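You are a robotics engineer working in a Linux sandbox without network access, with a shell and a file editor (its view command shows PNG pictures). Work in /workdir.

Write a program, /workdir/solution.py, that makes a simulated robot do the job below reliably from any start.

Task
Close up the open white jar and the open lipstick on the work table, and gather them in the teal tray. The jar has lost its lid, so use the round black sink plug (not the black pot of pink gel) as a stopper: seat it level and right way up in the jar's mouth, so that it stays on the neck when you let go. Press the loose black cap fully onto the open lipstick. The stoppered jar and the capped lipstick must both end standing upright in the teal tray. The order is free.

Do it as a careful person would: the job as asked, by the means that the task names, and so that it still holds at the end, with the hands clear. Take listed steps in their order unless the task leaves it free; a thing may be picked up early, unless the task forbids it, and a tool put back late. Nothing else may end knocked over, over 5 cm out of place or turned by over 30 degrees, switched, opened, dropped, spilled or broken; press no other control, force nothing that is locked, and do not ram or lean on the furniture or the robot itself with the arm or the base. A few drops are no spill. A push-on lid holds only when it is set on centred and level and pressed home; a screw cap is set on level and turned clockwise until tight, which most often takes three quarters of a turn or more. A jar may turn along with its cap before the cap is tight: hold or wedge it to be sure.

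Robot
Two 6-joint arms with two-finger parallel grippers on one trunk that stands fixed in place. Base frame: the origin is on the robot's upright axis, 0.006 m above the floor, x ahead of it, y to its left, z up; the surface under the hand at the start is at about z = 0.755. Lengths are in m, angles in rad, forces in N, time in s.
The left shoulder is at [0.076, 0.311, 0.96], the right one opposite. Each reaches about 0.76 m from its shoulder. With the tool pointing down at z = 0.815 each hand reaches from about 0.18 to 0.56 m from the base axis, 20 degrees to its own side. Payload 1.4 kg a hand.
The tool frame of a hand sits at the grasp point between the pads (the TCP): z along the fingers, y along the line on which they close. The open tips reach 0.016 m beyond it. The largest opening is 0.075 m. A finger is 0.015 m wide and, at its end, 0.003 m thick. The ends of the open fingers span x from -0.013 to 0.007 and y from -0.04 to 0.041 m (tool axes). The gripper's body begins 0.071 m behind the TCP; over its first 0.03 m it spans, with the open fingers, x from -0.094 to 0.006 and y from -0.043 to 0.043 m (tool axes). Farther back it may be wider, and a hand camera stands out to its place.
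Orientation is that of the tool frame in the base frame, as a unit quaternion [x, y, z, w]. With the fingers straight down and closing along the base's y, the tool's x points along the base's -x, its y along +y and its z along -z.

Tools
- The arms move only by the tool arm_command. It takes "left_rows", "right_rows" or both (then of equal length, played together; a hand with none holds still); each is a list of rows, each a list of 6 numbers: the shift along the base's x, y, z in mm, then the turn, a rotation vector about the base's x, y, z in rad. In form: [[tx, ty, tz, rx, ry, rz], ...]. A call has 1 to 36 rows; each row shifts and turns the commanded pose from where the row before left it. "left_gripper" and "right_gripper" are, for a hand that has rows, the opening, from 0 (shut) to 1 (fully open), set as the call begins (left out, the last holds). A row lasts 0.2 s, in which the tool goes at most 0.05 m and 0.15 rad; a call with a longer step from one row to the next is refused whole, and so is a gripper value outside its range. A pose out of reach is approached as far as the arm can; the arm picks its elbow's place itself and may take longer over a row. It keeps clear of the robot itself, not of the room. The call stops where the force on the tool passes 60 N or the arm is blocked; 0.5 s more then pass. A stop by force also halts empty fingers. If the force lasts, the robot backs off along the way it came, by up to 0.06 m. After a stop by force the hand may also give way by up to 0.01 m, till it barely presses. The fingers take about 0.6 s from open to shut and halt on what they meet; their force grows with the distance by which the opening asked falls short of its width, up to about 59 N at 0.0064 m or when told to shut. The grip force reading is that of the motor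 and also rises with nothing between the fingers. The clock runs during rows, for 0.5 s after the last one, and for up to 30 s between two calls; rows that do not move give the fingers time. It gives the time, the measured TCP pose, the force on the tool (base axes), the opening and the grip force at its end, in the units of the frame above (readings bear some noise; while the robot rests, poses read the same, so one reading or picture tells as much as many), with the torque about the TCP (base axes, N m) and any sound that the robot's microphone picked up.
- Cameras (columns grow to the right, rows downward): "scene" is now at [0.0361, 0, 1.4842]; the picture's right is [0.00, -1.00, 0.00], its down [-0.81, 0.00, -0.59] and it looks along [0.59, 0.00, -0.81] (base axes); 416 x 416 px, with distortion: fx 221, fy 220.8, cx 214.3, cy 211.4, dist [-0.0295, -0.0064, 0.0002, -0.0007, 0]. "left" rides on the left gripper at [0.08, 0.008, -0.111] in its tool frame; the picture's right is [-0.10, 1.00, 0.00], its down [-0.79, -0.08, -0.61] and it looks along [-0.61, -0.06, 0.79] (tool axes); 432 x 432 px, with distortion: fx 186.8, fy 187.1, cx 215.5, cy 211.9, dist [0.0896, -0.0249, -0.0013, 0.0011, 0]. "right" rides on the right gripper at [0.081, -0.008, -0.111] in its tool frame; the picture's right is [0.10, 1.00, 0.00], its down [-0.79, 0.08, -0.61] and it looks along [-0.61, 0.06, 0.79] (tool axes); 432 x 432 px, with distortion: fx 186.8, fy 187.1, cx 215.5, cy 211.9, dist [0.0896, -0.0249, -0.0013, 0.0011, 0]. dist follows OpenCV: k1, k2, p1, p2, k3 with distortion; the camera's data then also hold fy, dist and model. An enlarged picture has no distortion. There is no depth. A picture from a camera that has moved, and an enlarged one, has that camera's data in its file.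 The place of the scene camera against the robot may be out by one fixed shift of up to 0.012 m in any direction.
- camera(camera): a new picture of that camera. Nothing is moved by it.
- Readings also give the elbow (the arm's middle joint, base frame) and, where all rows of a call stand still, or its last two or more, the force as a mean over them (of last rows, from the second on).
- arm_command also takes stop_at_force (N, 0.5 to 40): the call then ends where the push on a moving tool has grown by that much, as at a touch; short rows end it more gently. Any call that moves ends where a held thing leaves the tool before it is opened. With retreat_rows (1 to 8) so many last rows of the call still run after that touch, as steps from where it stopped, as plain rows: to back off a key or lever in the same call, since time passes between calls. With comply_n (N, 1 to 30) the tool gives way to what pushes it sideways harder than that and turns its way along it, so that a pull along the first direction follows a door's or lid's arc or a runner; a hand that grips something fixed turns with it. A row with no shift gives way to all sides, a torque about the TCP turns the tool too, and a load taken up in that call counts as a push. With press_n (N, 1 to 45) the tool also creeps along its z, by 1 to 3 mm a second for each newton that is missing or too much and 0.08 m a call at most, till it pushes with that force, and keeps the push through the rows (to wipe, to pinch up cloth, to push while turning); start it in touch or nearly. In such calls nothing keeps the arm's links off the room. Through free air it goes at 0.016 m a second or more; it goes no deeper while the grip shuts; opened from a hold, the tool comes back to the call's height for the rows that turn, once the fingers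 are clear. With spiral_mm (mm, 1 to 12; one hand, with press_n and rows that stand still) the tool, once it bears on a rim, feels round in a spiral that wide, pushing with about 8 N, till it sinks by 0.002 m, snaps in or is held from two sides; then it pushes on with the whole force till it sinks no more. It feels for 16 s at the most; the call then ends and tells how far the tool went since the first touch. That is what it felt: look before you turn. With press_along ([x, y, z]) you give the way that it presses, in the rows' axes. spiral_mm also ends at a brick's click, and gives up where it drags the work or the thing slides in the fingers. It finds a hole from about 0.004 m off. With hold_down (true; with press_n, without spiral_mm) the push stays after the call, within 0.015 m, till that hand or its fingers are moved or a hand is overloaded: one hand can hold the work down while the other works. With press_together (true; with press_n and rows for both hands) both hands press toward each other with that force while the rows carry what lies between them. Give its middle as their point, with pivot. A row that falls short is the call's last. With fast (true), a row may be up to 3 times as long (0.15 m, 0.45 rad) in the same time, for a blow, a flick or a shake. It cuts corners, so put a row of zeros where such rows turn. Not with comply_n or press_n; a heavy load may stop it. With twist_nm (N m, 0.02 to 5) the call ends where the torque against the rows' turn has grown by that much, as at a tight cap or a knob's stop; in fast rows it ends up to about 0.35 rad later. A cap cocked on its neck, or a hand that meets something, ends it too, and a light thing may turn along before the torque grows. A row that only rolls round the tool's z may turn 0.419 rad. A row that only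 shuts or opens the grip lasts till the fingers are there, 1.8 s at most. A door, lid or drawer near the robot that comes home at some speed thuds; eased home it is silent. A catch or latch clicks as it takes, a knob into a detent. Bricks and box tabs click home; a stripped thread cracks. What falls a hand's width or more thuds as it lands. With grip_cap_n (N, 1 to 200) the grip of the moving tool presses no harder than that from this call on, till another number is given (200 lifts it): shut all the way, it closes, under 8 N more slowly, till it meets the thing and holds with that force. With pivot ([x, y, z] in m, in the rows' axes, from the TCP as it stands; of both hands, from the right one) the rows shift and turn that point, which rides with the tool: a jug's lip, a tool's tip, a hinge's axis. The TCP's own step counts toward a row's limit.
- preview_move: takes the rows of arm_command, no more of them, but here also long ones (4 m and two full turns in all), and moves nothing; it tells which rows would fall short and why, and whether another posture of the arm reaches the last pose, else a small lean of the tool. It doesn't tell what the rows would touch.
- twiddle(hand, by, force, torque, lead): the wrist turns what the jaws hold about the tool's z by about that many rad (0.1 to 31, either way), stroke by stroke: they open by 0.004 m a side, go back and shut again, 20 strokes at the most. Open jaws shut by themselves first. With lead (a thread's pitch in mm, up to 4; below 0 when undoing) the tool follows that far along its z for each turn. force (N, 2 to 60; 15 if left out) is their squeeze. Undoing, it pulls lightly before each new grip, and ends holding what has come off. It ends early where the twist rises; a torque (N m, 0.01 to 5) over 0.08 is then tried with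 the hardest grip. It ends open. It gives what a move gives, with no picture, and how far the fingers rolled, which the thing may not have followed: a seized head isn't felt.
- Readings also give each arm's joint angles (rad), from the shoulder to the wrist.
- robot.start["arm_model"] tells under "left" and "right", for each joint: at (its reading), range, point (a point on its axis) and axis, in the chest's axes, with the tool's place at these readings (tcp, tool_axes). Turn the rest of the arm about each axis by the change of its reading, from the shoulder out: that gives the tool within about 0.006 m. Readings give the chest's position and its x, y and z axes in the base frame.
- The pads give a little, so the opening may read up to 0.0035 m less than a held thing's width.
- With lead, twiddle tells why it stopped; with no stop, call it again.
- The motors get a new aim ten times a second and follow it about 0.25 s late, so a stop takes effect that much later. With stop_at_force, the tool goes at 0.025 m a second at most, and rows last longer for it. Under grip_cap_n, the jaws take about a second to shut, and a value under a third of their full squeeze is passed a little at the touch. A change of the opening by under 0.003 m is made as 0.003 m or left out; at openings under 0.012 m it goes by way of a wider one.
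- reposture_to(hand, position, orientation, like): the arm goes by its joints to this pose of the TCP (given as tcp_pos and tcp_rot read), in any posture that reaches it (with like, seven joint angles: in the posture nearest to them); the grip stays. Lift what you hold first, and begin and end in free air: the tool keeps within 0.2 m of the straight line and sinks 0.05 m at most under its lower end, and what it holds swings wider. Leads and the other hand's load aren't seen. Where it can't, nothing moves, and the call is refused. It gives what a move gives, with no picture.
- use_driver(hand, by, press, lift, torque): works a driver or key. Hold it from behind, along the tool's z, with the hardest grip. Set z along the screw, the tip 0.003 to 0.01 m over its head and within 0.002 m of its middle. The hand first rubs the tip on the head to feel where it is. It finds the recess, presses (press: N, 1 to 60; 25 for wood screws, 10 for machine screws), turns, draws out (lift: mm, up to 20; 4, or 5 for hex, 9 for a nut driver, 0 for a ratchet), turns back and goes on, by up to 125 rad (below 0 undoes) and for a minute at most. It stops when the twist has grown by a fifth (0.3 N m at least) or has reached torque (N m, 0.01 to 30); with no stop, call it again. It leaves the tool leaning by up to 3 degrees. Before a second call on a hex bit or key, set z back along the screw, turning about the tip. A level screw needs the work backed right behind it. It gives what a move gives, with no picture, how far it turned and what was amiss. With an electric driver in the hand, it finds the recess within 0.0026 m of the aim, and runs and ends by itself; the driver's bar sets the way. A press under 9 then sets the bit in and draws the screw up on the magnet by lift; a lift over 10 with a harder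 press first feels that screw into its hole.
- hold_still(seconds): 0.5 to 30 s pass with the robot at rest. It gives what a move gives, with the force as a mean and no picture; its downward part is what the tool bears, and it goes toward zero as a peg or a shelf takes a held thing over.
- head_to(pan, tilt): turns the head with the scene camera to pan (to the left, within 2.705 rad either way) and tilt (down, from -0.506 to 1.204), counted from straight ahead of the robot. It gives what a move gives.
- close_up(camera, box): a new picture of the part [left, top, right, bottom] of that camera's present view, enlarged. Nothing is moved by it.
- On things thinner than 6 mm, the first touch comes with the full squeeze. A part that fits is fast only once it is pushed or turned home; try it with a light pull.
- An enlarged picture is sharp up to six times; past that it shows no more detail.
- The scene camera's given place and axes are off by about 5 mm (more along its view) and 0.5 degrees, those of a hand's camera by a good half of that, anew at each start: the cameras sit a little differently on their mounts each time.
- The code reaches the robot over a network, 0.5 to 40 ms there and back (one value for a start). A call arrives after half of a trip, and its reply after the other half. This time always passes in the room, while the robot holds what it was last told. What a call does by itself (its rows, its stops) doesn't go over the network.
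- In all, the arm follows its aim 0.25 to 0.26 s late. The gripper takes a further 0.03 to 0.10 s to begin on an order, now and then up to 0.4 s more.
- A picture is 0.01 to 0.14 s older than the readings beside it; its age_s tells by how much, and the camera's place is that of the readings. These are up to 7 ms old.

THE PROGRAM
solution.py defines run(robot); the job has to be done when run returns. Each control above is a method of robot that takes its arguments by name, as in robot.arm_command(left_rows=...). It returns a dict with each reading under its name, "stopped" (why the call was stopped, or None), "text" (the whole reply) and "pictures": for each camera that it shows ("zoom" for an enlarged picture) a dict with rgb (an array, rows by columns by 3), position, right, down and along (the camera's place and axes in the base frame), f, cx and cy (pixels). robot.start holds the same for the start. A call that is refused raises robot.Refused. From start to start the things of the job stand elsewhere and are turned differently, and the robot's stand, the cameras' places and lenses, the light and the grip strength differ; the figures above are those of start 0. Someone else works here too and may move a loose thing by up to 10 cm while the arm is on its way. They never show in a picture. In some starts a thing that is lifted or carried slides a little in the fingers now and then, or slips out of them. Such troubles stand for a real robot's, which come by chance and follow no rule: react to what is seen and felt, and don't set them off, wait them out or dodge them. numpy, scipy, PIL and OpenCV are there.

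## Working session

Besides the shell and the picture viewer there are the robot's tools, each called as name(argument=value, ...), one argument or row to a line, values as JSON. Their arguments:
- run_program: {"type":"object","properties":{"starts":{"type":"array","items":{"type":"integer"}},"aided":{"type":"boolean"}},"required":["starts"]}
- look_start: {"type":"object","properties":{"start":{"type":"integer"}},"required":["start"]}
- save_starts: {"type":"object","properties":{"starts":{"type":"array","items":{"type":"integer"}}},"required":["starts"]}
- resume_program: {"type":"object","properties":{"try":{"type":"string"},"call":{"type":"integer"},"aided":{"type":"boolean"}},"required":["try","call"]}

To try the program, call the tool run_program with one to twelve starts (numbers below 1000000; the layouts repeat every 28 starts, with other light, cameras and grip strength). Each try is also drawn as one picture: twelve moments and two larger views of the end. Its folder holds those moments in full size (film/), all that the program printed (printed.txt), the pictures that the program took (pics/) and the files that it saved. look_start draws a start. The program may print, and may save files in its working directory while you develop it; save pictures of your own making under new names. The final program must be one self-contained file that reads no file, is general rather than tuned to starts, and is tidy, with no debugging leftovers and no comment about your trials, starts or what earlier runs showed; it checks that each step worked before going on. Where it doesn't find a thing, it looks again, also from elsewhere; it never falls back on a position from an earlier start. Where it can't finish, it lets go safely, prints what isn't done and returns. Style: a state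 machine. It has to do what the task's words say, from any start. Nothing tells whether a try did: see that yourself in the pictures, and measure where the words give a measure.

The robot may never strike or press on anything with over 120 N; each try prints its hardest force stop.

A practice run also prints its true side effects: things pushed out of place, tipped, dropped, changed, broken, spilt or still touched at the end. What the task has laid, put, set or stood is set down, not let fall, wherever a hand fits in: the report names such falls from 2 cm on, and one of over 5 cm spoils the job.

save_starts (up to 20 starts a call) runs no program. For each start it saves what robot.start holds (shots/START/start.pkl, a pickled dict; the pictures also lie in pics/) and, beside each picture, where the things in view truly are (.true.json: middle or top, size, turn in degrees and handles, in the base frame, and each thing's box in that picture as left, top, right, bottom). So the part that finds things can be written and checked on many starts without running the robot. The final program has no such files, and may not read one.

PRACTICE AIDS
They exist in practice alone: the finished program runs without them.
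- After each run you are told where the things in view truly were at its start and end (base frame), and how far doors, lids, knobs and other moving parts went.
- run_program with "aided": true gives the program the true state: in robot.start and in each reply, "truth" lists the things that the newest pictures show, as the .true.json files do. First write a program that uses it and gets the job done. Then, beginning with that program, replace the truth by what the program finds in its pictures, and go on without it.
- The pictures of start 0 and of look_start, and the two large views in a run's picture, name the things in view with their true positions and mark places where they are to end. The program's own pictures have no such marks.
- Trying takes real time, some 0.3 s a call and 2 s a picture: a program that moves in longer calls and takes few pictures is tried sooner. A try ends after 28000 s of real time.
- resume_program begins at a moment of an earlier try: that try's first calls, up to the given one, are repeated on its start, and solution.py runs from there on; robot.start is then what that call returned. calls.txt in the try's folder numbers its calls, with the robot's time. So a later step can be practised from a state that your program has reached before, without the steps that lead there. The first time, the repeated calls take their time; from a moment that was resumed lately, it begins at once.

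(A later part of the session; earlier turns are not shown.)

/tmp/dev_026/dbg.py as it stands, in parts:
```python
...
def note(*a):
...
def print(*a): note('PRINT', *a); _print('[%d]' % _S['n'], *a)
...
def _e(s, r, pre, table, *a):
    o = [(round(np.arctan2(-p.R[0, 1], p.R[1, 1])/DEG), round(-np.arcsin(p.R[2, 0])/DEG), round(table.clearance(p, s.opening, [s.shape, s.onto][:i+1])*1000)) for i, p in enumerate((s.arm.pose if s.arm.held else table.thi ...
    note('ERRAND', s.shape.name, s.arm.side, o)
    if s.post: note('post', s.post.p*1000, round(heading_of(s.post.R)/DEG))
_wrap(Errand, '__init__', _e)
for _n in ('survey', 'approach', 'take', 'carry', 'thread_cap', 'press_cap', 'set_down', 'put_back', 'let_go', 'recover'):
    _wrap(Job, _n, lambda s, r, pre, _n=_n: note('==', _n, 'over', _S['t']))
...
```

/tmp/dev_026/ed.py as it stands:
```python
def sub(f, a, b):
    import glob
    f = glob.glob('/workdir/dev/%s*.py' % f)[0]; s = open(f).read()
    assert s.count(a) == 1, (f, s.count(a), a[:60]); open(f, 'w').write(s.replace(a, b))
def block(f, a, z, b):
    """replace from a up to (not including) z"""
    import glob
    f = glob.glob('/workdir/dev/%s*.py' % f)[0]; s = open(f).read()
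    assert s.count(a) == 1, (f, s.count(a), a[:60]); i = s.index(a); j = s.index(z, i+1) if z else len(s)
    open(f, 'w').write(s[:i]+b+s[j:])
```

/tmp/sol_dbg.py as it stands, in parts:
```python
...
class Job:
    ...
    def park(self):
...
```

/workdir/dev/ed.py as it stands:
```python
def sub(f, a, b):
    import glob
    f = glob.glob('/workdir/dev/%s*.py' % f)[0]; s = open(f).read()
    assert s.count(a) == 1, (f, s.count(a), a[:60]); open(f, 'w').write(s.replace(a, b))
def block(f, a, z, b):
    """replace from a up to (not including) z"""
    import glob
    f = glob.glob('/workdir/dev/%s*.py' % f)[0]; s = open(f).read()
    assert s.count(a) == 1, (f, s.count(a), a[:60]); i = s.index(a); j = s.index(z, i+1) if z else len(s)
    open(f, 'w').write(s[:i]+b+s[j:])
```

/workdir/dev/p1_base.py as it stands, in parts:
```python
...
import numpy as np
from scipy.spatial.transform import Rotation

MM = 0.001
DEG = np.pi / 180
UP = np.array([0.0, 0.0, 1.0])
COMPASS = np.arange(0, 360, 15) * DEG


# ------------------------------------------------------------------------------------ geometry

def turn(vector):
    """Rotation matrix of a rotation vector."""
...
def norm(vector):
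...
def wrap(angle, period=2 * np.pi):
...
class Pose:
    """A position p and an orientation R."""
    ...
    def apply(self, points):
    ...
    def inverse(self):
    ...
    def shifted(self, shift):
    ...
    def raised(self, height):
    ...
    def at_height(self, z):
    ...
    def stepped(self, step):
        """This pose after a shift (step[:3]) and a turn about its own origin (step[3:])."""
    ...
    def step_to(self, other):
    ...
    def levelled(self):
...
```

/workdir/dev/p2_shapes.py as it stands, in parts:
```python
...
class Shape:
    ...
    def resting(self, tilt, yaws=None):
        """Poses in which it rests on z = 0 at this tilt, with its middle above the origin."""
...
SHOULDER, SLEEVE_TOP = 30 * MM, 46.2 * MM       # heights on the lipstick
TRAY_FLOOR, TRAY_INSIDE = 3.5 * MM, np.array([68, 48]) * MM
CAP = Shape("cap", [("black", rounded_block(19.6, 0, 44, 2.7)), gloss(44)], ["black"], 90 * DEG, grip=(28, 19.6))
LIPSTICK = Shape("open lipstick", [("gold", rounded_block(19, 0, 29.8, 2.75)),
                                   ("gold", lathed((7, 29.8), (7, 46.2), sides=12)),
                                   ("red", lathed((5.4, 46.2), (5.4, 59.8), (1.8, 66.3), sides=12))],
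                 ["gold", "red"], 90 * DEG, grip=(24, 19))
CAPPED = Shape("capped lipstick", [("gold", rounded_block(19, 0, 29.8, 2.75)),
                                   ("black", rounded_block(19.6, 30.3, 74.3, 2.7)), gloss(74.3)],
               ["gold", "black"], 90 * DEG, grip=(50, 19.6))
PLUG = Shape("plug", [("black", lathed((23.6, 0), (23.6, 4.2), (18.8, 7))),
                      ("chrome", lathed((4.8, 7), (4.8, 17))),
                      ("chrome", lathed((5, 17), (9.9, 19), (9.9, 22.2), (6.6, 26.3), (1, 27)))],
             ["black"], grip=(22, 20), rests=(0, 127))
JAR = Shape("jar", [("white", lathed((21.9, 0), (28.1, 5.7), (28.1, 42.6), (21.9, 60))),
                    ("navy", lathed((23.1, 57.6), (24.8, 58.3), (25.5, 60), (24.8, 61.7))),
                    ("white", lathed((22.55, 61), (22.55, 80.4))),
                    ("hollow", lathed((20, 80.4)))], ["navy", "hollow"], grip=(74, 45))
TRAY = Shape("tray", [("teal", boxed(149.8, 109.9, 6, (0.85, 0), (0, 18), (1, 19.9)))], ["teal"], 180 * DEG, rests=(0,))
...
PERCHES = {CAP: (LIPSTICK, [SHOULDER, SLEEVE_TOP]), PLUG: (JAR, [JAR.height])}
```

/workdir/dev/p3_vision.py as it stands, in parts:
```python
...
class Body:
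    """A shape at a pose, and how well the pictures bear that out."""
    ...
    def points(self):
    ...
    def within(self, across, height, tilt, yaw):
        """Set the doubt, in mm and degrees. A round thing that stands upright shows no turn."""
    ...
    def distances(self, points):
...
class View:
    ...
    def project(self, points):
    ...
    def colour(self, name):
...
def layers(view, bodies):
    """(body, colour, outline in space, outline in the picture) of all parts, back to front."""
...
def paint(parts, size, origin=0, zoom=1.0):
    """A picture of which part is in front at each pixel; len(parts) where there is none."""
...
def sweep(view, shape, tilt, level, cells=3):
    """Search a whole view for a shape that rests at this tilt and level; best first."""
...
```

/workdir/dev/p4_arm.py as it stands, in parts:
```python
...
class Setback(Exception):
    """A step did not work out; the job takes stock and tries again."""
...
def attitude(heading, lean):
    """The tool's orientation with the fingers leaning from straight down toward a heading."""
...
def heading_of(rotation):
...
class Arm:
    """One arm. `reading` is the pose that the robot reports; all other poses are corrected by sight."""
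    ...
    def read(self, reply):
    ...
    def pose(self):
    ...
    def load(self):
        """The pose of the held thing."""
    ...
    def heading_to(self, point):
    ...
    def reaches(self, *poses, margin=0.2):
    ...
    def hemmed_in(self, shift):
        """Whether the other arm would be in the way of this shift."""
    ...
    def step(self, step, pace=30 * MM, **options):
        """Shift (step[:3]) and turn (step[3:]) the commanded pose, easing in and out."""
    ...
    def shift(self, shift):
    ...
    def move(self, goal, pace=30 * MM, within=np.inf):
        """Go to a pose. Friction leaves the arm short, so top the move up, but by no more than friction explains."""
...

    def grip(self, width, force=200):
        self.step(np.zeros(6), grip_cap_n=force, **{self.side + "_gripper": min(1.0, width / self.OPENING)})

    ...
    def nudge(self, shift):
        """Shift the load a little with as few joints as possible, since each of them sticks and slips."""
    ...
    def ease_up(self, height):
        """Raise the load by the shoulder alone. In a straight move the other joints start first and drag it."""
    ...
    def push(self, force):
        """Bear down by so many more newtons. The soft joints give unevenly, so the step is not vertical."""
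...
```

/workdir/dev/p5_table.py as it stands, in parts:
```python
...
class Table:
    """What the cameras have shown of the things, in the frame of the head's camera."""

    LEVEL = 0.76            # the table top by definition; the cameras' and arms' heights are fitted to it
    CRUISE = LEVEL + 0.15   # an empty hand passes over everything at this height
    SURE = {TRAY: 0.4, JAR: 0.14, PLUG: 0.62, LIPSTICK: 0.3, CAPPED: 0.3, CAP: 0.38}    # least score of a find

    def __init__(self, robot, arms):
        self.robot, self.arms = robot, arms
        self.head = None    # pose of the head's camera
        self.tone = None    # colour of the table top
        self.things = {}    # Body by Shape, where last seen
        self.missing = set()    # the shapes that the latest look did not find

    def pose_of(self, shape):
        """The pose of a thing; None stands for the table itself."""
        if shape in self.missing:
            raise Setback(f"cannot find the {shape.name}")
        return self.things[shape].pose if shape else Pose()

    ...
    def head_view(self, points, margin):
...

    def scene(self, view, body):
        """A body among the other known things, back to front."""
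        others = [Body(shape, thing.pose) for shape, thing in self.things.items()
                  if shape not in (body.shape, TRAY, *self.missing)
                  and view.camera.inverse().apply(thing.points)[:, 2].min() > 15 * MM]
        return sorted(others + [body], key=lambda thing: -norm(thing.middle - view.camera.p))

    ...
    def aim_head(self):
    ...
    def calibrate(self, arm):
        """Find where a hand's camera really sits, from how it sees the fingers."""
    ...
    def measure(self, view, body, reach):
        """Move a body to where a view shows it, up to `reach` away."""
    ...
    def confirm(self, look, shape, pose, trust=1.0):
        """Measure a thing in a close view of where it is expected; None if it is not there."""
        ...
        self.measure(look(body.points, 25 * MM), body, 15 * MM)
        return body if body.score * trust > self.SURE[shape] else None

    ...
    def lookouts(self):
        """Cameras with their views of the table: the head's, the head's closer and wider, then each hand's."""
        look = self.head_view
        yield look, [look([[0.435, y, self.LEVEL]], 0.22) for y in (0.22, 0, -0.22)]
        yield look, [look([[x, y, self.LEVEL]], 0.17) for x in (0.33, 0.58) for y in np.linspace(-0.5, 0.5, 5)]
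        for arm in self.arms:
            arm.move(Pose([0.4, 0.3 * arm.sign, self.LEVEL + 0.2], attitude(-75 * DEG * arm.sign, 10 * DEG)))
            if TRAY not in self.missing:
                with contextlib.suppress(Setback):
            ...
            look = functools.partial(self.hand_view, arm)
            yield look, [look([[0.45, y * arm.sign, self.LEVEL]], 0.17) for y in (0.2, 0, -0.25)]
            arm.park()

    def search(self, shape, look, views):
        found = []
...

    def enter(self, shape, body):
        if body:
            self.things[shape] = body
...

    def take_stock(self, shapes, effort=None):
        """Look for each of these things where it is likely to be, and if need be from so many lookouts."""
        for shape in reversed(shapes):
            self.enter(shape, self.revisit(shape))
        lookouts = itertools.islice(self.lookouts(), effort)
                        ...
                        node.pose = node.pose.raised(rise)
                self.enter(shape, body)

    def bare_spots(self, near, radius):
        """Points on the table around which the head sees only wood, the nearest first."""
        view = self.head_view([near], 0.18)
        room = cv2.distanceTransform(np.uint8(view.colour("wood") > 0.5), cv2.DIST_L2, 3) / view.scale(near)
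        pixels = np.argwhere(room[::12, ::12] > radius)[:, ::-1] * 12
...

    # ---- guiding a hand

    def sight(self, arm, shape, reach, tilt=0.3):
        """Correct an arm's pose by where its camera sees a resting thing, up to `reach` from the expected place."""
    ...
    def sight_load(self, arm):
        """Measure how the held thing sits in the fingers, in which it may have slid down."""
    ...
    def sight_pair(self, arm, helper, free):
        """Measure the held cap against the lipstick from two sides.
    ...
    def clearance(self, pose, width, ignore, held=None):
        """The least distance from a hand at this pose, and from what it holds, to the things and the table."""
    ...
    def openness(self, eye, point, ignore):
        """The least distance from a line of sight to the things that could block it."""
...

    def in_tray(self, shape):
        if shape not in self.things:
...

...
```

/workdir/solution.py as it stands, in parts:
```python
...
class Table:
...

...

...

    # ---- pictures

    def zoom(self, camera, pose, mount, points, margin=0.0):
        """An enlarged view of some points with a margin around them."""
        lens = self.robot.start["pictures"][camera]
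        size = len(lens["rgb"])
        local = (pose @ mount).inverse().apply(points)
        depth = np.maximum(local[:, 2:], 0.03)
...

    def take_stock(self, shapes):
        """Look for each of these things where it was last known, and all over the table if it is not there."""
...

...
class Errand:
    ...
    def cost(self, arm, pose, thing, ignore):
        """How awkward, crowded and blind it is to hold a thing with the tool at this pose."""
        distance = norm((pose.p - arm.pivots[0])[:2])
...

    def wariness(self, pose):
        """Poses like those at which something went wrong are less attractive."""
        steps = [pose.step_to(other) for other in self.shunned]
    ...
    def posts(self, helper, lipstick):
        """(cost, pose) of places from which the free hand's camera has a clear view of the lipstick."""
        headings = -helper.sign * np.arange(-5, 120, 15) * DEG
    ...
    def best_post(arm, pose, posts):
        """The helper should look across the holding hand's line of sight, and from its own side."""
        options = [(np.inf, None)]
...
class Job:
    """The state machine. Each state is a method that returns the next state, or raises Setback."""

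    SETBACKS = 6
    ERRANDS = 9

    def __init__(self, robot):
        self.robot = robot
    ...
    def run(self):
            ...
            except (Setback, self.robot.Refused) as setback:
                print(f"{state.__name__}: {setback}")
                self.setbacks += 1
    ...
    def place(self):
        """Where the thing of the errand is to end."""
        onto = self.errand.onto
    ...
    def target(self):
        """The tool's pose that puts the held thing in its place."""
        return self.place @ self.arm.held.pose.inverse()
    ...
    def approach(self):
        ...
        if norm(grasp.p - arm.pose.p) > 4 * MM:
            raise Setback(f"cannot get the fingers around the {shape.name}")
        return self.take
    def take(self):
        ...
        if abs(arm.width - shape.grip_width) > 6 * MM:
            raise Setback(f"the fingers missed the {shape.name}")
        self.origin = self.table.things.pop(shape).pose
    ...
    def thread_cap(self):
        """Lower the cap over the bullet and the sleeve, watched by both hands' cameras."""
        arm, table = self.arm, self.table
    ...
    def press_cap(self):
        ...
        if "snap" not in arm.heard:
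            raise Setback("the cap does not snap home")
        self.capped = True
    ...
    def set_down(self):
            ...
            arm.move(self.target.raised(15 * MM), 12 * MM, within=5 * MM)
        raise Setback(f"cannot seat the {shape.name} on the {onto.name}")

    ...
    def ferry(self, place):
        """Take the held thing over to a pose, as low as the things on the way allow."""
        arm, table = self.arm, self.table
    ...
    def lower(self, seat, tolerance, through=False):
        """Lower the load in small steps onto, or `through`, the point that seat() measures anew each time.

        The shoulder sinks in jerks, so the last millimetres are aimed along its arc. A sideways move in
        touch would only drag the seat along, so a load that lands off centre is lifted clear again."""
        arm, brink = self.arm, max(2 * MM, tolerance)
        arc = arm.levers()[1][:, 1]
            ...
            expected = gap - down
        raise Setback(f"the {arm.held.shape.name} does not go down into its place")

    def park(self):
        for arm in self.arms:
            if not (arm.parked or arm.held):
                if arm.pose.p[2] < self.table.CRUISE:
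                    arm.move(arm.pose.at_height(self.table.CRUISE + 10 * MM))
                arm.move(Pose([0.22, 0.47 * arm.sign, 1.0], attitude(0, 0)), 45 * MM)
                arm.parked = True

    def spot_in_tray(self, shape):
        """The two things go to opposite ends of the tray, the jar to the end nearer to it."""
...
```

View /tmp/mb.png

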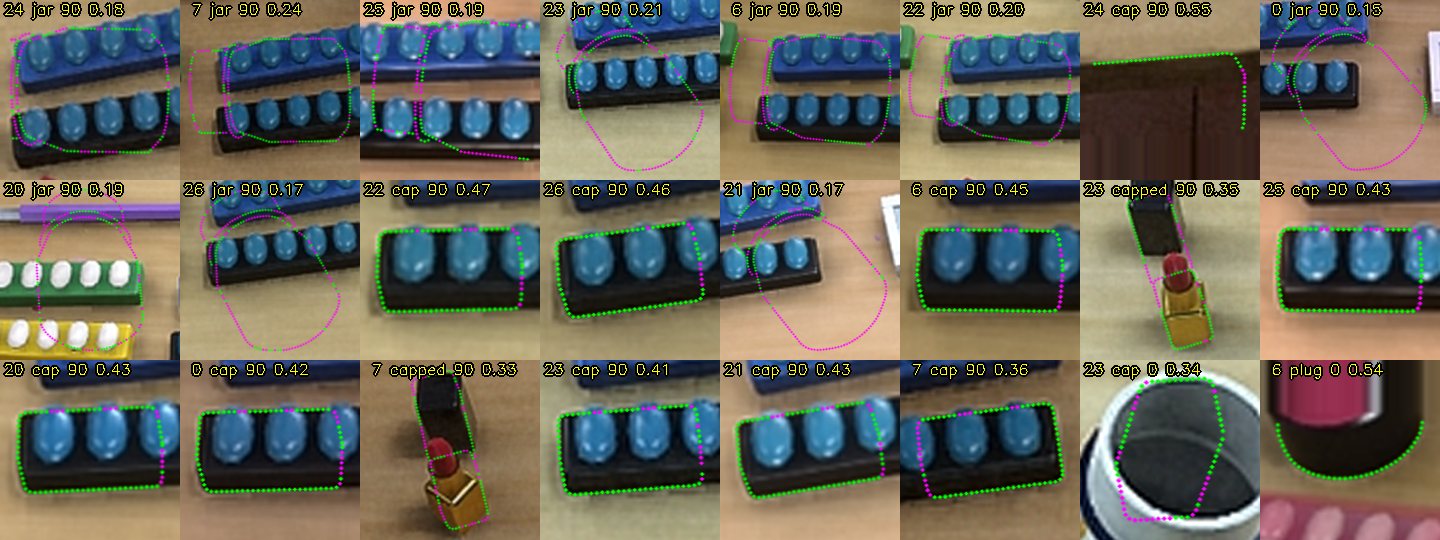

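View /tmp/wb.png

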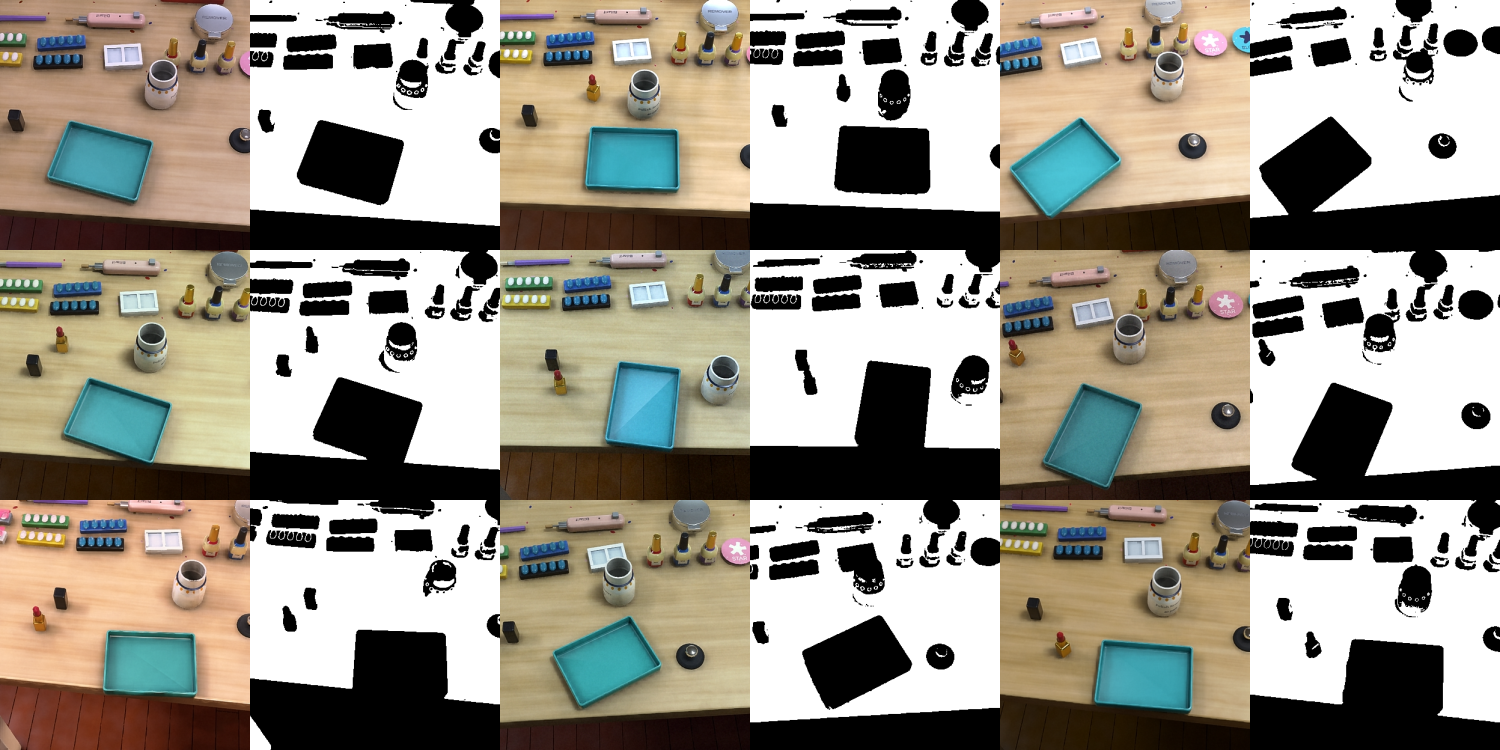

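```bash
cd /workdir && cat > /tmp/e.py <<'E'
import sys,re; sys.path.insert(0,'/workdir/dev')
from ed import *
sub('p1','from scipy.spatial.transform','from scipy.spatial import cKDTree\nfrom scipy.spatial.transform')
sub('p1','''COMPASS = np.arange(0, 360, 15) * DEG
''','''COMPASS = np.arange(0, 360, 15) * DEG
LEVEL = 0.76            # the table top by definition; the cameras' and arms' heights are fitted to it
CRUISE = LEVEL + 0.15   # an empty hand passes over everything at this height
''')
block('p5','    LEVEL = 0.76','    SURE','')
for f in ('p5_table','p6_job'):
    s=open(f'/workdir/dev/{f}.py').read()
    s=re.sub(r'(self\.table|self|table)\.(LEVEL|CRUISE)',r'\2',s); open(f'/workdir/dev/{f}.py','w').write(s)
sub('p4','''    def grip(self, width''','''    def park(self):
        """Go aside, out of the head's view."""
        if not self.parked:
            if self.pose.p[2] < CRUISE:
                self.move(self.pose.at_height(CRUISE + 10 * MM))
            self.move(Pose([0.22, 0.47 * self.sign, 1.0], attitude(0, 0)), 45 * MM)
            self.parked = True

    def grip(self, width''')
block('p5','        self.head = None','    def pose_of','''        self.head = None        # pose of the head's camera
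        self.tone = None        # colour of the table top
        self.things = {}        # Body by Shape, where last seen
        self.missing = set()    # the shapes that the latest look did not find
        self.clutter = None     # tree of the points that are not bare table, apart from those things

''')
sub('p5','''return body if body.score * trust > self.SURE[shape] else None''','''return body if body.score * trust > self.SURE[shape] and body.support > 0.5 else None''')
block('p5','    def search(self','    def enter','''    def plausible(self, body):
        """A thing can be neither inside another nor where there has always been clutter."""
        others = [thing for shape, thing in self.things.items() if shape not in (body.shape, TRAY, *self.missing)]
        if body.shape is not TRAY and any(thing.distances([body.middle])[0] < 4 * MM for thing in others):
            return False
        return not self.clutter or np.mean(self.clutter.query((body.points + body.middle)[:, :2] / 2)[0] < 4 * MM) < 0.3

    def search(self, shape, look, views):
        """The best find of a shape in some views, or None."""
        hints = []
        for view, tilt in itertools.product(views, shape.rests):
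            trust = 1.0 if not tilt else 0.9 if self.clutter else 0.6
            for body in filter(self.plausible, sweep(view, shape, tilt, LEVEL)[:4]):
                self.measure(view, body.within(10, 0 if self.things else 15, 0, 10), 5 * MM)
                hints.append((body.score * trust, body.pose, trust))
        hints = sorted(hints, key=lambda hint: -hint[0])[:4]
        finds = [self.confirm(look, shape, pose, trust) for score, pose, trust in hints
                 if score > 0.7 * max(self.SURE[shape], hints[0][0])]
        return max(filter(None, finds), key=lambda body: body.score, default=None)

''')
sub('p5','''                self.enter(shape, body)

''','''                self.enter(shape, body)
        for arm in self.arms:
            if not arm.held:
                arm.park()

''')
sub('p5','''        for arm in self.arms:
            arm.move(Pose([0.4,''','''        for arm in self.arms:
            self.other(arm).park()
            arm.move(Pose([0.4,''')
sub('p5','''for y in (0.2, 0, -0.25)]
            arm.park()
''','''for y in (0.2, 0, -0.25)]
''')
sub('p5','''        look = self.head_view
        yield look, [look([[0.435, y, LEVEL]], 0.22) for y in (0.22, 0, -0.22)]
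''','''        look = self.head_view
        yield look, self.overview()
''')
sub('p5','''    def scene(self''','''    def overview(self):
        return [self.head_view([[0.435, y, LEVEL]], 0.22) for y in (0.22, 0, -0.22)]

    def scene(self''')
block('p5','    def bare_spots','    # ---- guiding','''    def map_clutter(self):
        grid = np.array(list(itertools.product(np.arange(0.1, 0.85, 5 * MM), np.arange(-0.6, 0.6, 5 * MM), [LEVEL])))
        taken = np.zeros(len(grid), bool)
        for view in self.overview():
            parts = layers(view, self.things.values())
            known = cv2.dilate(np.uint8(paint(parts, (view.size, view.size)) < len(parts)), np.ones((11, 11)))
            foreign = cv2.medianBlur(np.uint8((view.colour("wood") < 0.5) & (known == 0)), 5)
            x, y = np.clip(np.round(view.project(grid)).astype(int) + 1, 0, view.size + 1).T
            taken |= np.pad(foreign, 1)[y, x] > 0
        self.clutter = cKDTree(grid[taken, :2])

''')
block('p5','    def in_tray',None,'''    def free_spot(self, near, shape, avoid):
        """A point on the table close to `near` with room for a thing, and off the points to avoid."""
        offsets = np.arange(-0.12, 0.121, 0.015)
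        spots = np.array(list(itertools.product(near[0] + offsets, near[1] + offsets, [LEVEL])))
        room = [self.clutter.query(spots[:, :2])[0]] if self.clutter else []
        room += [np.linalg.norm((spots - point)[:, :2], axis=1) for point in avoid]
        for other, thing in self.things.items():
            if other is not shape:
                outline = cv2.convexHull(thing.points[:, :2].astype(np.float32))
                room.append([-cv2.pointPolygonTest(outline, (x, y), True) for x, y, _ in spots])
        crowding = np.maximum(0, shape.radius + 25 * MM - np.min(room, axis=0))
        return spots[np.argmin(np.linalg.norm(spots - near, axis=1) + 10 * crowding)]

    def is_on(self, shape, onto):
        """Whether a thing was just seen upright in the tray, or level and centred on the jar."""
        if not {shape, onto} <= self.things.keys() - self.missing:
            return False
        place = self.pose_of(onto).inverse() @ self.pose_of(shape)
        if onto is JAR:
            return place.tilt < 5 * DEG and norm(place.p - UP * JAR.height) < 3.2 * MM
        return place.tilt < 5 * DEG and (np.abs(place.p[:2]) < TRAY_INSIDE - 0.6 * shape.radius).all()

''')
E
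python3 /tmp/e.py; cat > dev/p6_job.py <<'E'

# ------------------------------------------------------------------------------------ planning

class Errand:
    """One thing to be taken and put onto another: by which arm, gripped how, and in which of some places."""

    def __init__(self, table, shunned, shape, onto, places):
        self.table, self.shunned, self.shape, self.onto = table, shunned, shape, onto
        self.opening = shape.grip_width + 26 * MM
        carriers = [arm for arm in table.arms if arm.held]
        start, base = carriers[0].load if carriers else table.pose_of(shape), table.pose_of(onto)
        arms, grasps = carriers or table.arms, [arm.pose for arm in carriers] or self.grasps(start)
        posts = {arm: list(self.posts(table.other(arm), base)) for arm in arms if onto is LIPSTICK}
        choices = []
        for grasp, arm in itertools.product(grasps, arms):
            hold = start.inverse() @ grasp
            first = 0 if carriers else self.cost(arm, grasp, start, [shape])
            if carriers or first < np.inf and self.in_reach(arm, grasp):
                for place in places:
                    end = base @ place @ hold
                    watching, post = self.best_post(arm, end, posts[arm]) if posts else (0, None)
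                    cost = first + watching + self.cost(arm, end, base @ place, [shape, onto])
                    if cost < np.inf:
                        choices.append((cost, arm, hold, place, post))
        for _, self.arm, self.hold, self.place, self.post in sorted(choices, key=lambda choice: choice[0]):
            if self.in_reach(self.arm, base @ self.place @ self.hold):
                return
        raise Setback(f"no arm can take the {shape.name} to the {onto.name if onto else 'table'}")

    @staticmethod
    def in_reach(arm, pose):
        return arm.reaches(pose.at_height(CRUISE), pose)

    def grasps(self, thing):
        pinch = thing.apply(UP * self.shape.grip_height)
        spacing = 180 * DEG if thing.lying else self.shape.period or 15 * DEG
        leans = np.arange(8, 51, 7) if self.onto else np.arange(-56, 57, 4)
        for heading, lean in itertools.product(thing.yaw + np.arange(0, 359 * DEG, spacing), leans * DEG):
            rotation = attitude(heading, lean)
            yield Pose(pinch - rotation @ Arm.PAD, rotation)

    def cost(self, arm, pose, thing, ignore):
        """How awkward, crowded and blind it is to hold a thing with the tool at this pose."""
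        distance = norm((pose.p - arm.pivots[0])[:2])
        easy = attitude(arm.heading_to(pose.p), np.interp(distance, [0.46, 0.64], [22, 46]) * DEG)
        twist = wrap(heading_of(pose.R) - heading_of(easy))
        room = self.table.clearance(pose, self.opening, ignore)
        if room < (-4 * MM if self.onto else 6 * MM):
            return np.inf
        strain = twist ** 2 + 4 * (pose.R[2, 0] - easy[2, 0]) ** 2 + 8 * max(0.0, distance - 0.42)
        view = self.table.openness(pose.apply(arm.mount.p), thing.p, ignore) / (self.shape.radius + 8 * MM)
        return strain + 3 * max(0.0, 1 - room / (22 * MM)) ** 2 + 3 * max(0.0, 1 - view) + self.wariness(pose)

    def wariness(self, pose):
        """Poses like those at which something went wrong are less attractive."""
        steps = [pose.step_to(other) for other in self.shunned]
        return sum(0.7 * np.exp(-(norm(step[:3]) / 0.15) ** 2 - (norm(step[3:]) / 0.4) ** 2) for step in steps)

    def posts(self, helper, lipstick):
        """(cost, pose) of places from which the free hand's camera has a clear view of the lipstick."""
        headings = -helper.sign * np.arange(-5, 120, 15) * DEG
        for heading, distance, height in itertools.product(headings, (0.16, 0.22, 0.28, 0.34), (0.15, 0.21, 0.27)):
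            post = Pose(lipstick.p + turn(UP * heading) @ [-distance, 0, height], attitude(heading, 35 * DEG))
            eye = post.apply(helper.mount.p)
            view = self.table.openness(eye, lipstick.apply(UP * 15 * MM), [LIPSTICK, CAP])
            if view > 12 * MM and post.p[0] > 0.25 and helper.reaches(post):
                yield 3 * norm(eye - lipstick.p) + max(0.0, 1 - view / (30 * MM)) + self.wariness(post), post

    @staticmethod
    def best_post(arm, pose, posts):
        """The helper should look across the holding hand's line of sight, and from its own side."""
        options = [(np.inf, None)]
        for cost, post in posts:
            across = arm.sign * wrap(heading_of(post.R) - heading_of(pose.R))
            if 50 * DEG < across < 135 * DEG:
                options.append((cost + 2 * np.cos(across) ** 2, post))
        return min(options, key=lambda option: option[0])


# ------------------------------------------------------------------------------------- the job

class Job:
    """The state machine. Each state is a method that returns the next state, or raises Setback.

    prepare > survey > choose > approach > take > carry > set_down > let_go > survey ... choose > report
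    The cap goes from carry through thread_cap and press_cap, and on to the tray with the lipstick.
    A thing that has fallen over goes from take to put_aside. A setback leads to recover.
    """

    GOALS = [(CAP, LIPSTICK), (CAPPED, TRAY), (JAR, TRAY), (PLUG, JAR)]
    PATIENCE = 24           # errands and setbacks together

    def __init__(self, robot):
        self.robot = robot
        self.arms = [Arm(robot, "left"), Arm(robot, "right")]
        self.table = Table(robot, self.arms)
        self.errand = None
        self.origin = None      # where the held thing was picked up
        self.spots = []         # where it has been tried to put it aside
        self.shunned = []       # poses of the hands at setbacks
        self.effort = 0

    def run(self):
        state = self.prepare
        while state:
            try:
                state = state()
            except (Setback, self.robot.Refused, np.linalg.LinAlgError, cv2.error) as setback:
                print(f"{state.__name__}: {setback}")
                self.effort += 1
                state = self.recover if self.effort < self.PATIENCE + 8 else self.report

    @property
    def arm(self):
        return self.errand.arm

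    @property
    def place(self):
        """Where the thing of the errand is to end."""
        return self.table.pose_of(self.errand.onto) @ self.errand.place

    @property
    def target(self):
        """The tool's pose that puts the held thing in its place."""
        return self.place @ self.arm.held.pose.inverse()

    @property
    def capped(self):
        return any("snap" in arm.heard for arm in self.arms)

    @property
    def open_goals(self):
        return [goal for goal in self.GOALS if not (self.capped if CAP in goal else self.table.is_on(*goal))]

    # ---- states

    def prepare(self):
        self.table.clear_view()
        self.table.aim_head()
        return self.survey

    def survey(self):
        table, self.errand = self.table, None
        shapes = [TRAY, JAR, PLUG] + ([CAPPED] if self.capped else [LIPSTICK, CAP])
        table.forget_all_but(shapes)
        table.take_stock(shapes)
        if not (table.clutter or table.missing):
            table.map_clutter()
        return self.choose

    def choose(self):
        if not self.open_goals or self.effort >= self.PATIENCE:
            return self.report
        self.effort += 1
        hindrances = []
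        for goal in self.open_goals:
            try:
                self.errand = self.plan(*goal)
                return self.approach
            except Setback as hindrance:
                hindrances.append(hindrance)
        self.effort += 4
        raise hindrances[0]

    def approach(self):
        arm, table, shape = self.arm, self.table, self.errand.shape
        grasp = table.pose_of(shape) @ self.errand.hold
        arm.grip(self.errand.opening)
        arm.move(grasp.at_height(max(CRUISE, grasp.p[2] + 55 * MM)))
        if not arm.calibrated:
            table.calibrate(arm)
        arm.move(grasp.raised(55 * MM))
        table.sight(arm, shape, 35 * MM, tilt=4)
        arm.move(grasp.raised(32 * MM), within=4 * MM)
        table.sight(arm, shape, 10 * MM, tilt=1)
        arm.move(grasp.raised(3 * MM), 12 * MM, within=4 * MM)
        for _ in range(4):
            table.sight(arm, shape, 8 * MM)
            if norm(grasp.p - arm.pose.p) < 2 * MM:
                break
            arm.move(grasp, within=1.5 * MM)
        if norm(grasp.p - arm.pose.p) > 4 * MM:
            raise Setback(f"cannot get the fingers around the {shape.name}")
        return self.take

    def take(self):
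        arm, shape = self.arm, self.errand.shape
        arm.grip(0, 6)
        arm.grip(0, 55 if shape is CAP else 30)
        if abs(arm.width - shape.grip_width) > 6 * MM:
            raise Setback(f"the fingers missed the {shape.name}")
        self.origin, self.spots = self.table.things.pop(shape).pose, []
        arm.held = Body(shape, arm.pose.inverse() @ self.origin)
        return self.lift

    def lift(self):
        arm = self.arm
        arm.ease_up(2 * MM)
        arm.move(arm.pose.raised(15 * MM), 15 * MM)
        self.table.sight_load(arm)
        return self.carry if self.errand.onto else self.put_aside

    def carry(self):
        arm, table, onto = self.arm, self.table, self.errand.onto
        top = table.things[onto].points[:, 2].max() + 22 * MM
        self.ferry(self.place.at_height(top))
        table.sight_load(arm)
        table.sight(arm, onto, 20 * MM, tilt=2)
        arm.move(self.target.raised(top - self.place.p[2]), 15 * MM, within=4 * MM)
        return self.thread_cap if onto is LIPSTICK else self.set_down

    def thread_cap(self):
        """Lower the cap over the bullet and the sleeve, watched by both hands' cameras."""
        arm, table = self.arm, self.table
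        lipstick = table.things[LIPSTICK]
        helper = table.other(arm)
        helper.grip(Arm.OPENING)
        helper.move(self.errand.post, 40 * MM)
        for _ in range(6):
            if not arm.hemmed_in(-UP * 85 * MM):
                break
            helper.shift(np.array([0, 20 * MM * helper.sign, 0]))
        table.sight(helper, LIPSTICK, 50 * MM, tilt=4)
        table.sight_load(arm)
        if arm.held.pose.inverse().apply(Arm.PAD)[2] > CAP.height - 4 * MM:
            raise Setback("the cap has slid too far in the fingers")
        for _ in range(3):
            table.sight_pair(arm, helper, True)
            if arm.load.tilt < 1.2 * DEG:
                break
            arm.move(self.place.at_height(arm.load.p[2]) @ arm.held.pose.inverse())

        def mouth():
            table.sight_pair(arm, helper, arm.load.p[2] > lipstick.points[:, 2].max() + 4 * MM)
            return lipstick.pose.apply(UP * SLEEVE_TOP)

        try:
            self.lower(mouth, 0.55 * MM, through=True)
        finally:
            lipstick.pose = lipstick.pose.levelled()
        return self.press_cap

    def press_cap(self):
        arm, table = self.arm, self.table
        table.clear_view()
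        self.lower(lambda: self.place.p, 4 * MM)
        height, force = arm.pose.p[2], 0
        while not self.capped and force < 48:
            arm.push(3)
            force += 3
        note('force', force)
        arm.push(3)
        while force >= 0 and arm.pose.p[2] < height + 2 * MM:
            arm.push(-3)
            force -= 3
        if not self.capped:
            raise Setback("the cap does not snap home")
        arm.held = Body(CAPPED, arm.held.pose @ Pose(-UP * SHOULDER))
        self.origin = arm.load.levelled()
        table.forget_all_but([TRAY, JAR, PLUG])
        table.take_stock([JAR, PLUG], effort=1)
        self.errand = self.plan(CAPPED, TRAY)
        return self.lift

    def set_down(self):
        arm, table, shape, onto = self.arm, self.table, self.errand.shape, self.errand.onto

        def seat():
            table.sight(arm, onto, 8 * MM)
            return self.place.p

        for _ in range(3):
            self.lower(seat, 0.8 * MM if onto is JAR else 4 * MM)
            table.sight_load(arm)
            miss = self.place.p - arm.load.p
            note('rest', miss * 1000, arm.load.tilt / DEG)
            if abs(miss[2]) < 5 * MM and norm(miss[:2]) < (2.2 if onto is JAR else 10) * MM and arm.load.tilt < 5 * DEG:
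                table.enter(shape, Body(shape, arm.load.levelled().at_height(self.place.p[2])))
                return self.let_go
            arm.ease_up(3 * MM)
            arm.move(self.target.raised(15 * MM), 12 * MM, within=5 * MM)
        raise Setback(f"cannot seat the {shape.name} on the {onto.name}")

    def put_aside(self):
        """Set the held thing on a free part of the table, near where it came from."""
        arm, table, errand, shape = self.arm, self.table, self.errand, self.arm.held.shape
        arm.ease_up(3 * MM)
        arm.move(arm.pose.at_height(max(CRUISE, arm.pose.p[2])), 20 * MM, within=10 * MM)
        place = self.origin if errand.onto else errand.place
        self.ferry(place.at_height(LEVEL + 90 * MM))
        table.take_stock(list(table.things), effort=1)
        middle = place.apply(shape.middle)
        self.spots.append(table.free_spot(middle, shape, self.spots))
        place = place.shifted(self.spots[-1] - middle)
        errand.onto, errand.place = None, place.raised(LEVEL - place.apply(shape.points)[:, 2].min())
        with contextlib.suppress(Setback):
            table.sight_load(arm)
        self.ferry(self.place.raised(50 * MM))
        self.lower(lambda: self.place.p, 8 * MM)
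        table.enter(shape, Body(shape, self.place))
        return self.let_go

    def let_go(self):
        arm = self.arm
        arm.held = None
        arm.grip(arm.width + 5 * MM)
        arm.grip(self.errand.opening)
        arm.move(arm.pose.raised(50 * MM), 12 * MM)
        return self.survey

    def recover(self):
        self.shunned += [arm.pose for arm in self.arms if not arm.parked]
        if not self.errand:
            return self.prepare if self.table.tone is None else self.survey
        return self.put_aside if self.arm.held and len(self.spots) < 3 and self.effort < self.PATIENCE + 5 else self.let_go

    def report(self):
        for shape, onto in self.open_goals:
            print(f"not done: the {shape.name} is not {'upright in' if onto is TRAY else 'seated on'} the {onto.name}")
        if not self.open_goals:
            print("done")

    # ---- helpers

    def plan(self, shape, onto):
        """The next errand toward a goal: the goal itself, or what has to come before it."""
        table = self.table
        if not any(arm.held for arm in self.arms):
            for thing in (onto, shape):
                if table.pose_of(thing).tilt > 20 * DEG:
                    return self.plan_aside(thing)
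            if shape is JAR and PLUG not in table.missing and table.pose_of(PLUG).p[2] > LEVEL + JAR.height - 5 * MM:
                return self.plan_aside(PLUG)
        if shape is PLUG and not table.is_on(JAR, TRAY):
            raise Setback("the jar has to go into the tray while its neck is free")
        spot = self.spot_in_tray(shape) if onto is TRAY else UP * PERCHES[shape][1][0]
        places = shape.resting(0, COMPASS[::6] if shape is CAP else COMPASS)
        return Errand(table, self.shunned, shape, onto, [place.shifted(spot) for place in places])

    def plan_aside(self, shape):
        """Stand a thing on the table. If no hand can turn it that far, first lay it with its top toward the robot."""
        spot = self.table.free_spot(self.table.things[shape].middle, shape, [])
        try:
            return Errand(self.table, self.shunned, shape, None, [place.shifted(spot) for place in shape.resting(0, COMPASS)])
        except Setback:
            places = shape.resting(shape.rests[1], np.arange(140, 221, 10) * DEG)
            return Errand(self.table, self.shunned, shape, None, [place.shifted(spot) for place in places])

    def spot_in_tray(self, shape):
        """The two things go to opposite ends of the tray; the first leaves the other the end that is nearer to it."""
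        tray = self.table.pose_of(TRAY)
        other = self.table.things.get(CAPPED if shape is JAR else JAR)
        along = tray.inverse().apply(other.middle)[0] if other else 1
        return np.r_[np.copysign(26 * MM if shape is JAR else 42 * MM, -along), 0, TRAY_FLOOR]

    def ferry(self, place):
        """Take the held thing over to a pose, as low as the things on the way allow."""
        arm, table = self.arm, self.table
        start, end = arm.pose, place @ arm.held.pose.inverse()
        way = [start.stepped(start.step_to(end) * share) for share in np.linspace(0.1, 1, 20)]
        for height in end.p[2] + np.arange(0, 130, 10) * MM:
            if min(table.clearance(pose.at_height(height), arm.width, [], arm.held) for pose in way) > 14 * MM:
                break
        arm.move(start.at_height(max(height, start.p[2])), 20 * MM, within=6 * MM)
        arm.move(end.at_height(height), 20 * MM)

    def lower(self, seat, tolerance, through=False):
        """Lower the load in small steps onto, or `through`, the point that seat() measures anew each time.

        The shoulder sinks in jerks, so the last millimetres are aimed along its arc. The load has landed when
        it lags behind its command. A sideways move in touch would only drag the seat along, so a load that
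        lands off centre is lifted clear again."""
        arm, arc, brink, glide = self.arm, self.arm.arc, MM + 0.75 * tolerance, 4.5 * MM
        lag, expected, close = 0.0, np.inf, False
        for attempt in range(140):
            miss = seat() - arm.load.p
            gap = -miss[2]
            off = norm((miss + arc * np.clip(gap, 0, glide))[:2]) / tolerance / (1 + attempt / 200)
            if through and gap < -2.5 * MM:
                return
            lag = max(0.0, lag + gap - expected) if close == (gap < brink) else 0.0
            close = gap < brink
            landed = lag > 5 * MM + max(gap, 0) + (4 * MM if through and off < 1 else 0)
            note('lower', miss * 1000, 'off', off, 'lag', lag * 1000, 'tilt', arm.load.tilt / DEG, self.place.tilt / DEG)
            if lag > 2 * arm.PLAY or gap < -25 * MM or abs(arm.load.tilt - self.errand.place.tilt) > 8 * DEG:
                break
            if close and off < 2 and landed and not through:
                arm.nudge(arc * lag)
                return
            if close and (off > 2 or landed):
                note('hop')
                arm.ease_up(3 * MM + 0.3 * lag - min(gap, 0))
                down = -np.inf
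            elif close or off < 1 and gap < glide:
                down = 2 * MM
                arm.nudge(-arc * down)
            else:
                down = gap - 2 * MM - MM * off ** 2 if off > 1 else gap
                down = np.clip(down, 0, np.clip(0.35 * gap, 2 * MM, 7 * tolerance))
                (arm.shift if gap > 10 * MM else arm.nudge)(miss + UP * (gap - down) + (arc - UP) * min(gap - down, glide))
            expected = gap - down
        if through and gap > 15 * MM and lag > 2 * arm.PLAY and off < 3:
            raise UpsideDown("the cap's closed end is down")
        raise Setback(f"the {arm.held.shape.name} does not go down into its place")


def run(robot):
    Job(robot).run()
E
```

```text
(no output)
```

```bash
cd /workdir && cat > /tmp/e.py <<'E'
import sys,re; sys.path.insert(0,'/workdir/dev')
from ed import *
sub('p6','''        if through and gap > 15 * MM and lag > 2 * arm.PLAY and off < 3:
            raise UpsideDown("the cap's closed end is down")
''','')
sub('p6','''        finally:
            lipstick.pose''','''        except Setback:
            # The cap's ends look alike. If it stops on the bullet's very tip, it is upside down.
            if norm(arm.load.p - lipstick.pose.apply(UP * LIPSTICK.height)) < 3.5 * MM:
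                flip = Pose(UP * CAP.height, turn([np.pi, 0, 0]))
                arm.held.pose, self.origin = arm.held.pose @ flip, self.origin @ flip
            raise
        finally:
            lipstick.pose''')
sub('p6','self.lower(lambda: self.place.p, 8 * MM)','self.lower(lambda: self.place.p, 15 * MM)')
sub('p6','''        return self.put_aside if self.arm.held and len(self.spots) < 3 and self.effort < self.PATIENCE + 5 else self.let_go
''','''        if self.arm.held and len(self.spots) < 3 and self.effort < self.PATIENCE + 5:
            return self.put_aside
        self.table.things.pop(self.errand.shape, None)
        return self.let_go
''')
sub('p6','''take > carry > set_down''','''take > lift > carry > set_down''')
sub('p6','''goes from take to put_aside''','''goes from lift to put_aside''')
sub('p5','''        for arm in self.arms:
            if not arm.held:
                arm.park()

''','''        self.clear_view()

''')
sub('p5','''        for shape in reversed(shapes):
''','''        self.clear_view()
        for shape in reversed(shapes):
''')
sub('p5','''    # ---- pictures
''','''    # ---- pictures

    def clear_view(self):
        for arm in self.arms:
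            if not arm.held:
                arm.park()
''')
sub('p5','''    def take_stock''','''    def forget_all_but(self, shapes):
        self.things = {shape: thing for shape, thing in self.things.items() if shape in shapes}
        self.missing.intersection_update(shapes)

    def take_stock''')
sub('dbg',"'put_back'","'lift', 'put_aside'")
sub('dbg',"table.things[s.onto].pose @ s.place","table.pose_of(s.onto) @ s.place")
sub('dbg',"note('ERRAND', s.shape.name, s.arm.side, o)","note('ERRAND', s.shape.name, 'to', s.onto.name if s.onto else 'table%d' % round(s.place.tilt/DEG), s.arm.side, o)")
sub('dbg','''def run(robot):
''','''_DROP = {}
#DROP
_ferry = Job.ferry
def _f(s, place):
    a = s.arm; d = _DROP.pop(a.held.shape.name, None)
    if d:
        note('SABOTAGE', d)
        if d[0]: _ferry(s, place)
        a.step(np.r_[0, 0, d[1]*MM, 0, 0, 0]); a.step(np.r_[0, 0, 0, np.radians(d[2:])])
        s.robot.arm_command(**{a.side+'_rows': [[0]*6]*2, a.side+'_gripper': 1.0})
        s.robot.arm_command(**{a.side+'_rows': [[0, 0, 30, 0, 0, 0]]*3})
        a.grip(0)
    _ferry(s, place)
Job.ferry = _f
def run(robot):
''')
E
python3 /tmp/e.py; cat > build.sh <<'E'
#!/bin/sh
# build.sh [final | "{'cap': (ferry first, rise mm, rx, ry, rz deg)}"]
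cd /workdir
if [ "$1" = final ]; then cat dev/p[1-9]_*.py | grep -v '^ *note(' > solution.py
else cat dev/p[1-9]_*.py dev/dbg.py | sed "s/^#DROP/_DROP = ${1:-dict()}/" > solution.py; fi
python3 -c "import solution"
E
./build.sh && python3 -m pyflakes solution.py 2>&1 | head
```

```text
python3.13: No module named pyflakes
```

run_program(
  starts=[25,19],
  aided=true,
)

```text
start 25: the program ran to its end; ended at 269 s after 385 calls; force stops 0; side effects: none; picture: runs/027_start25/film.png
truly, at the start (base frame, m): lipstick middle [0.44, 0.139, 0.787], turned 2.0 degrees; nail remover jar middle [0.506, -0.12, 0.794], turned 112.0 degrees; teal sorting tray top [0.367, -0.05, 0.758], turned -92.0 degrees; plug middle [0.445, -0.227, 0.768], turned 95.0 degrees; lipstick cap middle [0.485, 0.105, 0.776], turned 84.0 degrees; sorting tray middle [0.367, -0.05, 0.764], turned -92.0 degrees; settled polish bottle middle [0.598, -0.268, 0.791], turned -96.0 degrees; settled polish bottle middle [0.603, -0.218, 0.791], turned -96.0 degrees; settled polish bottle middle [0.608, -0.168, 0.791], turned -96.0 degrees; badge blank middle [0.602, -0.329, 0.758], turned -96.0 degrees; used tip bar middle [0.619, 0.041, 0.763], turned 90.0 degrees; bare tip bar middle [0.63, 0.156, 0.763], turned 84.0 degrees; filled resin mould middle [0.627, -0.08, 0.761], turned 92.0 degrees; badge blank middle [0.594, -0.403, 0.758], turned -96.0 degrees; painted tip bar middle [0.642, 0.27, 0.763], turned 78.0 degrees; used tip bar middle [0.664, 0.037, 0.763], turned 93.0 degrees
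truly, at the end (base frame, m): lipstick middle [0.368, -0.009, 0.791], turned -50.0 degrees; nail remover jar middle [0.367, -0.074, 0.798], turned -166.0 degrees; teal sorting tray top [0.368, -0.05, 0.758], turned -92.0 degrees; plug middle [0.367, -0.075, 0.852], turned 153.0 degrees; badge blank middle [0.587, -0.478, 0.758], turned -96.0 degrees; silver ring middle [0.576, -0.577, 0.758], turned 84.0 degrees; badge blank middle [0.594, -0.403, 0.758], turned -96.0 degrees; silver bangle middle [0.569, -0.652, 0.76], turned 84.0 degrees
truly, parts that move: remover tin lid turns from 0 (shut) to 105 (open) degrees: -0 at the start, -0 to -0 on the way, -0 at the end; electric nail file switch slides from 0 (shut) to 12 (open) mm: 0 at the start, 0 to 0 on the way, 0 at the end
[252] approach: the jar is not where it was
[385] done
cpu 26 {'lip': (368, -9, 791, -50, 0), 'jar': (367, -74, 798, -166, 0), 'plug': (367, -75, 852, 153, 0), 'tray': (368, -50, 764, -92, 0), 'cap': (368, -9, 811, 42, 0)}

start 19: the program ran to its end; ended at 287 s after 361 calls; force stops 0; side effects: none; picture: runs/027_start19/film.png
truly, at the start (base frame, m): lipstick middle [0.449, 0.192, 0.784], turned -68.0 degrees; nail remover jar middle [0.482, -0.065, 0.791], turned 4.0 degrees; teal sorting tray top [0.335, 0.06, 0.754], turned -95.0 degrees; plug middle [0.314, -0.181, 0.764], turned -164.0 degrees; lipstick cap middle [0.394, 0.195, 0.773], turned 96.0 degrees; sorting tray middle [0.335, 0.06, 0.761], turned -95.0 degrees; used tip bar middle [0.538, 0.16, 0.76], turned 102.0 degrees; bare tip bar middle [0.526, 0.275, 0.76], turned 96.0 degrees; used tip bar middle [0.583, 0.165, 0.76], turned 105.0 degrees; bare tip bar middle [0.571, 0.279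, 0.76], turned 99.0 degrees; settled polish bottle middle [0.576, -0.097, 0.788], turned -84.0 degrees; settled polish bottle middle [0.57, -0.047, 0.788], turned -84.0 degrees; settled polish bottle middle [0.581, -0.147, 0.788], turned -84.0 degrees; painted tip bar middle [0.514, 0.389, 0.76], turned 90.0 degrees; filled resin mould middle [0.571, 0.043, 0.758], turned 104.0 degrees; painted tip bar middle [0.558, 0.394, 0.76], turned 93.0 degrees
truly, at the end (base frame, m): lipstick middle [0.303, 0.12, 0.788], turned -113.0 degrees; nail remover jar middle [0.337, 0.031, 0.795], turned -5.0 degrees; teal sorting tray top [0.335, 0.06, 0.754], turned -95.0 degrees; plug middle [0.336, 0.032, 0.848], turned -168.0 degrees; lipstick cap middle [0.303, 0.12, 0.807], turned 65.0 degrees; painted tip bar middle [0.514, 0.389, 0.76], turned 90.0 degrees; painted tip bar middle [0.558, 0.394, 0.76], turned 93.0 degrees; bare tip bar middle [0.526, 0.275, 0.76], turned 96.0 degrees
truly, parts that move: remover tin lid turns from 0 (shut) to 105 (open) degrees: -0 at the start, -0 to -0 on the way, -0 at the end; electric nail file switch slides from 0 (shut) to 12 (open) mm: 0 at the start, 0 to 0 on the way, 0 at the end
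[206] set_down: the tray is not where it was
[361] done
cpu 25 {'lip': (303, 120, 788, -113, 0), 'jar': (337, 31, 795, -5, 0), 'plug': (336, 32, 848, -168, 0), 'tray': (335, 60, 761, -95, 0), 'cap': (303, 120, 807, 65, 0)}
```

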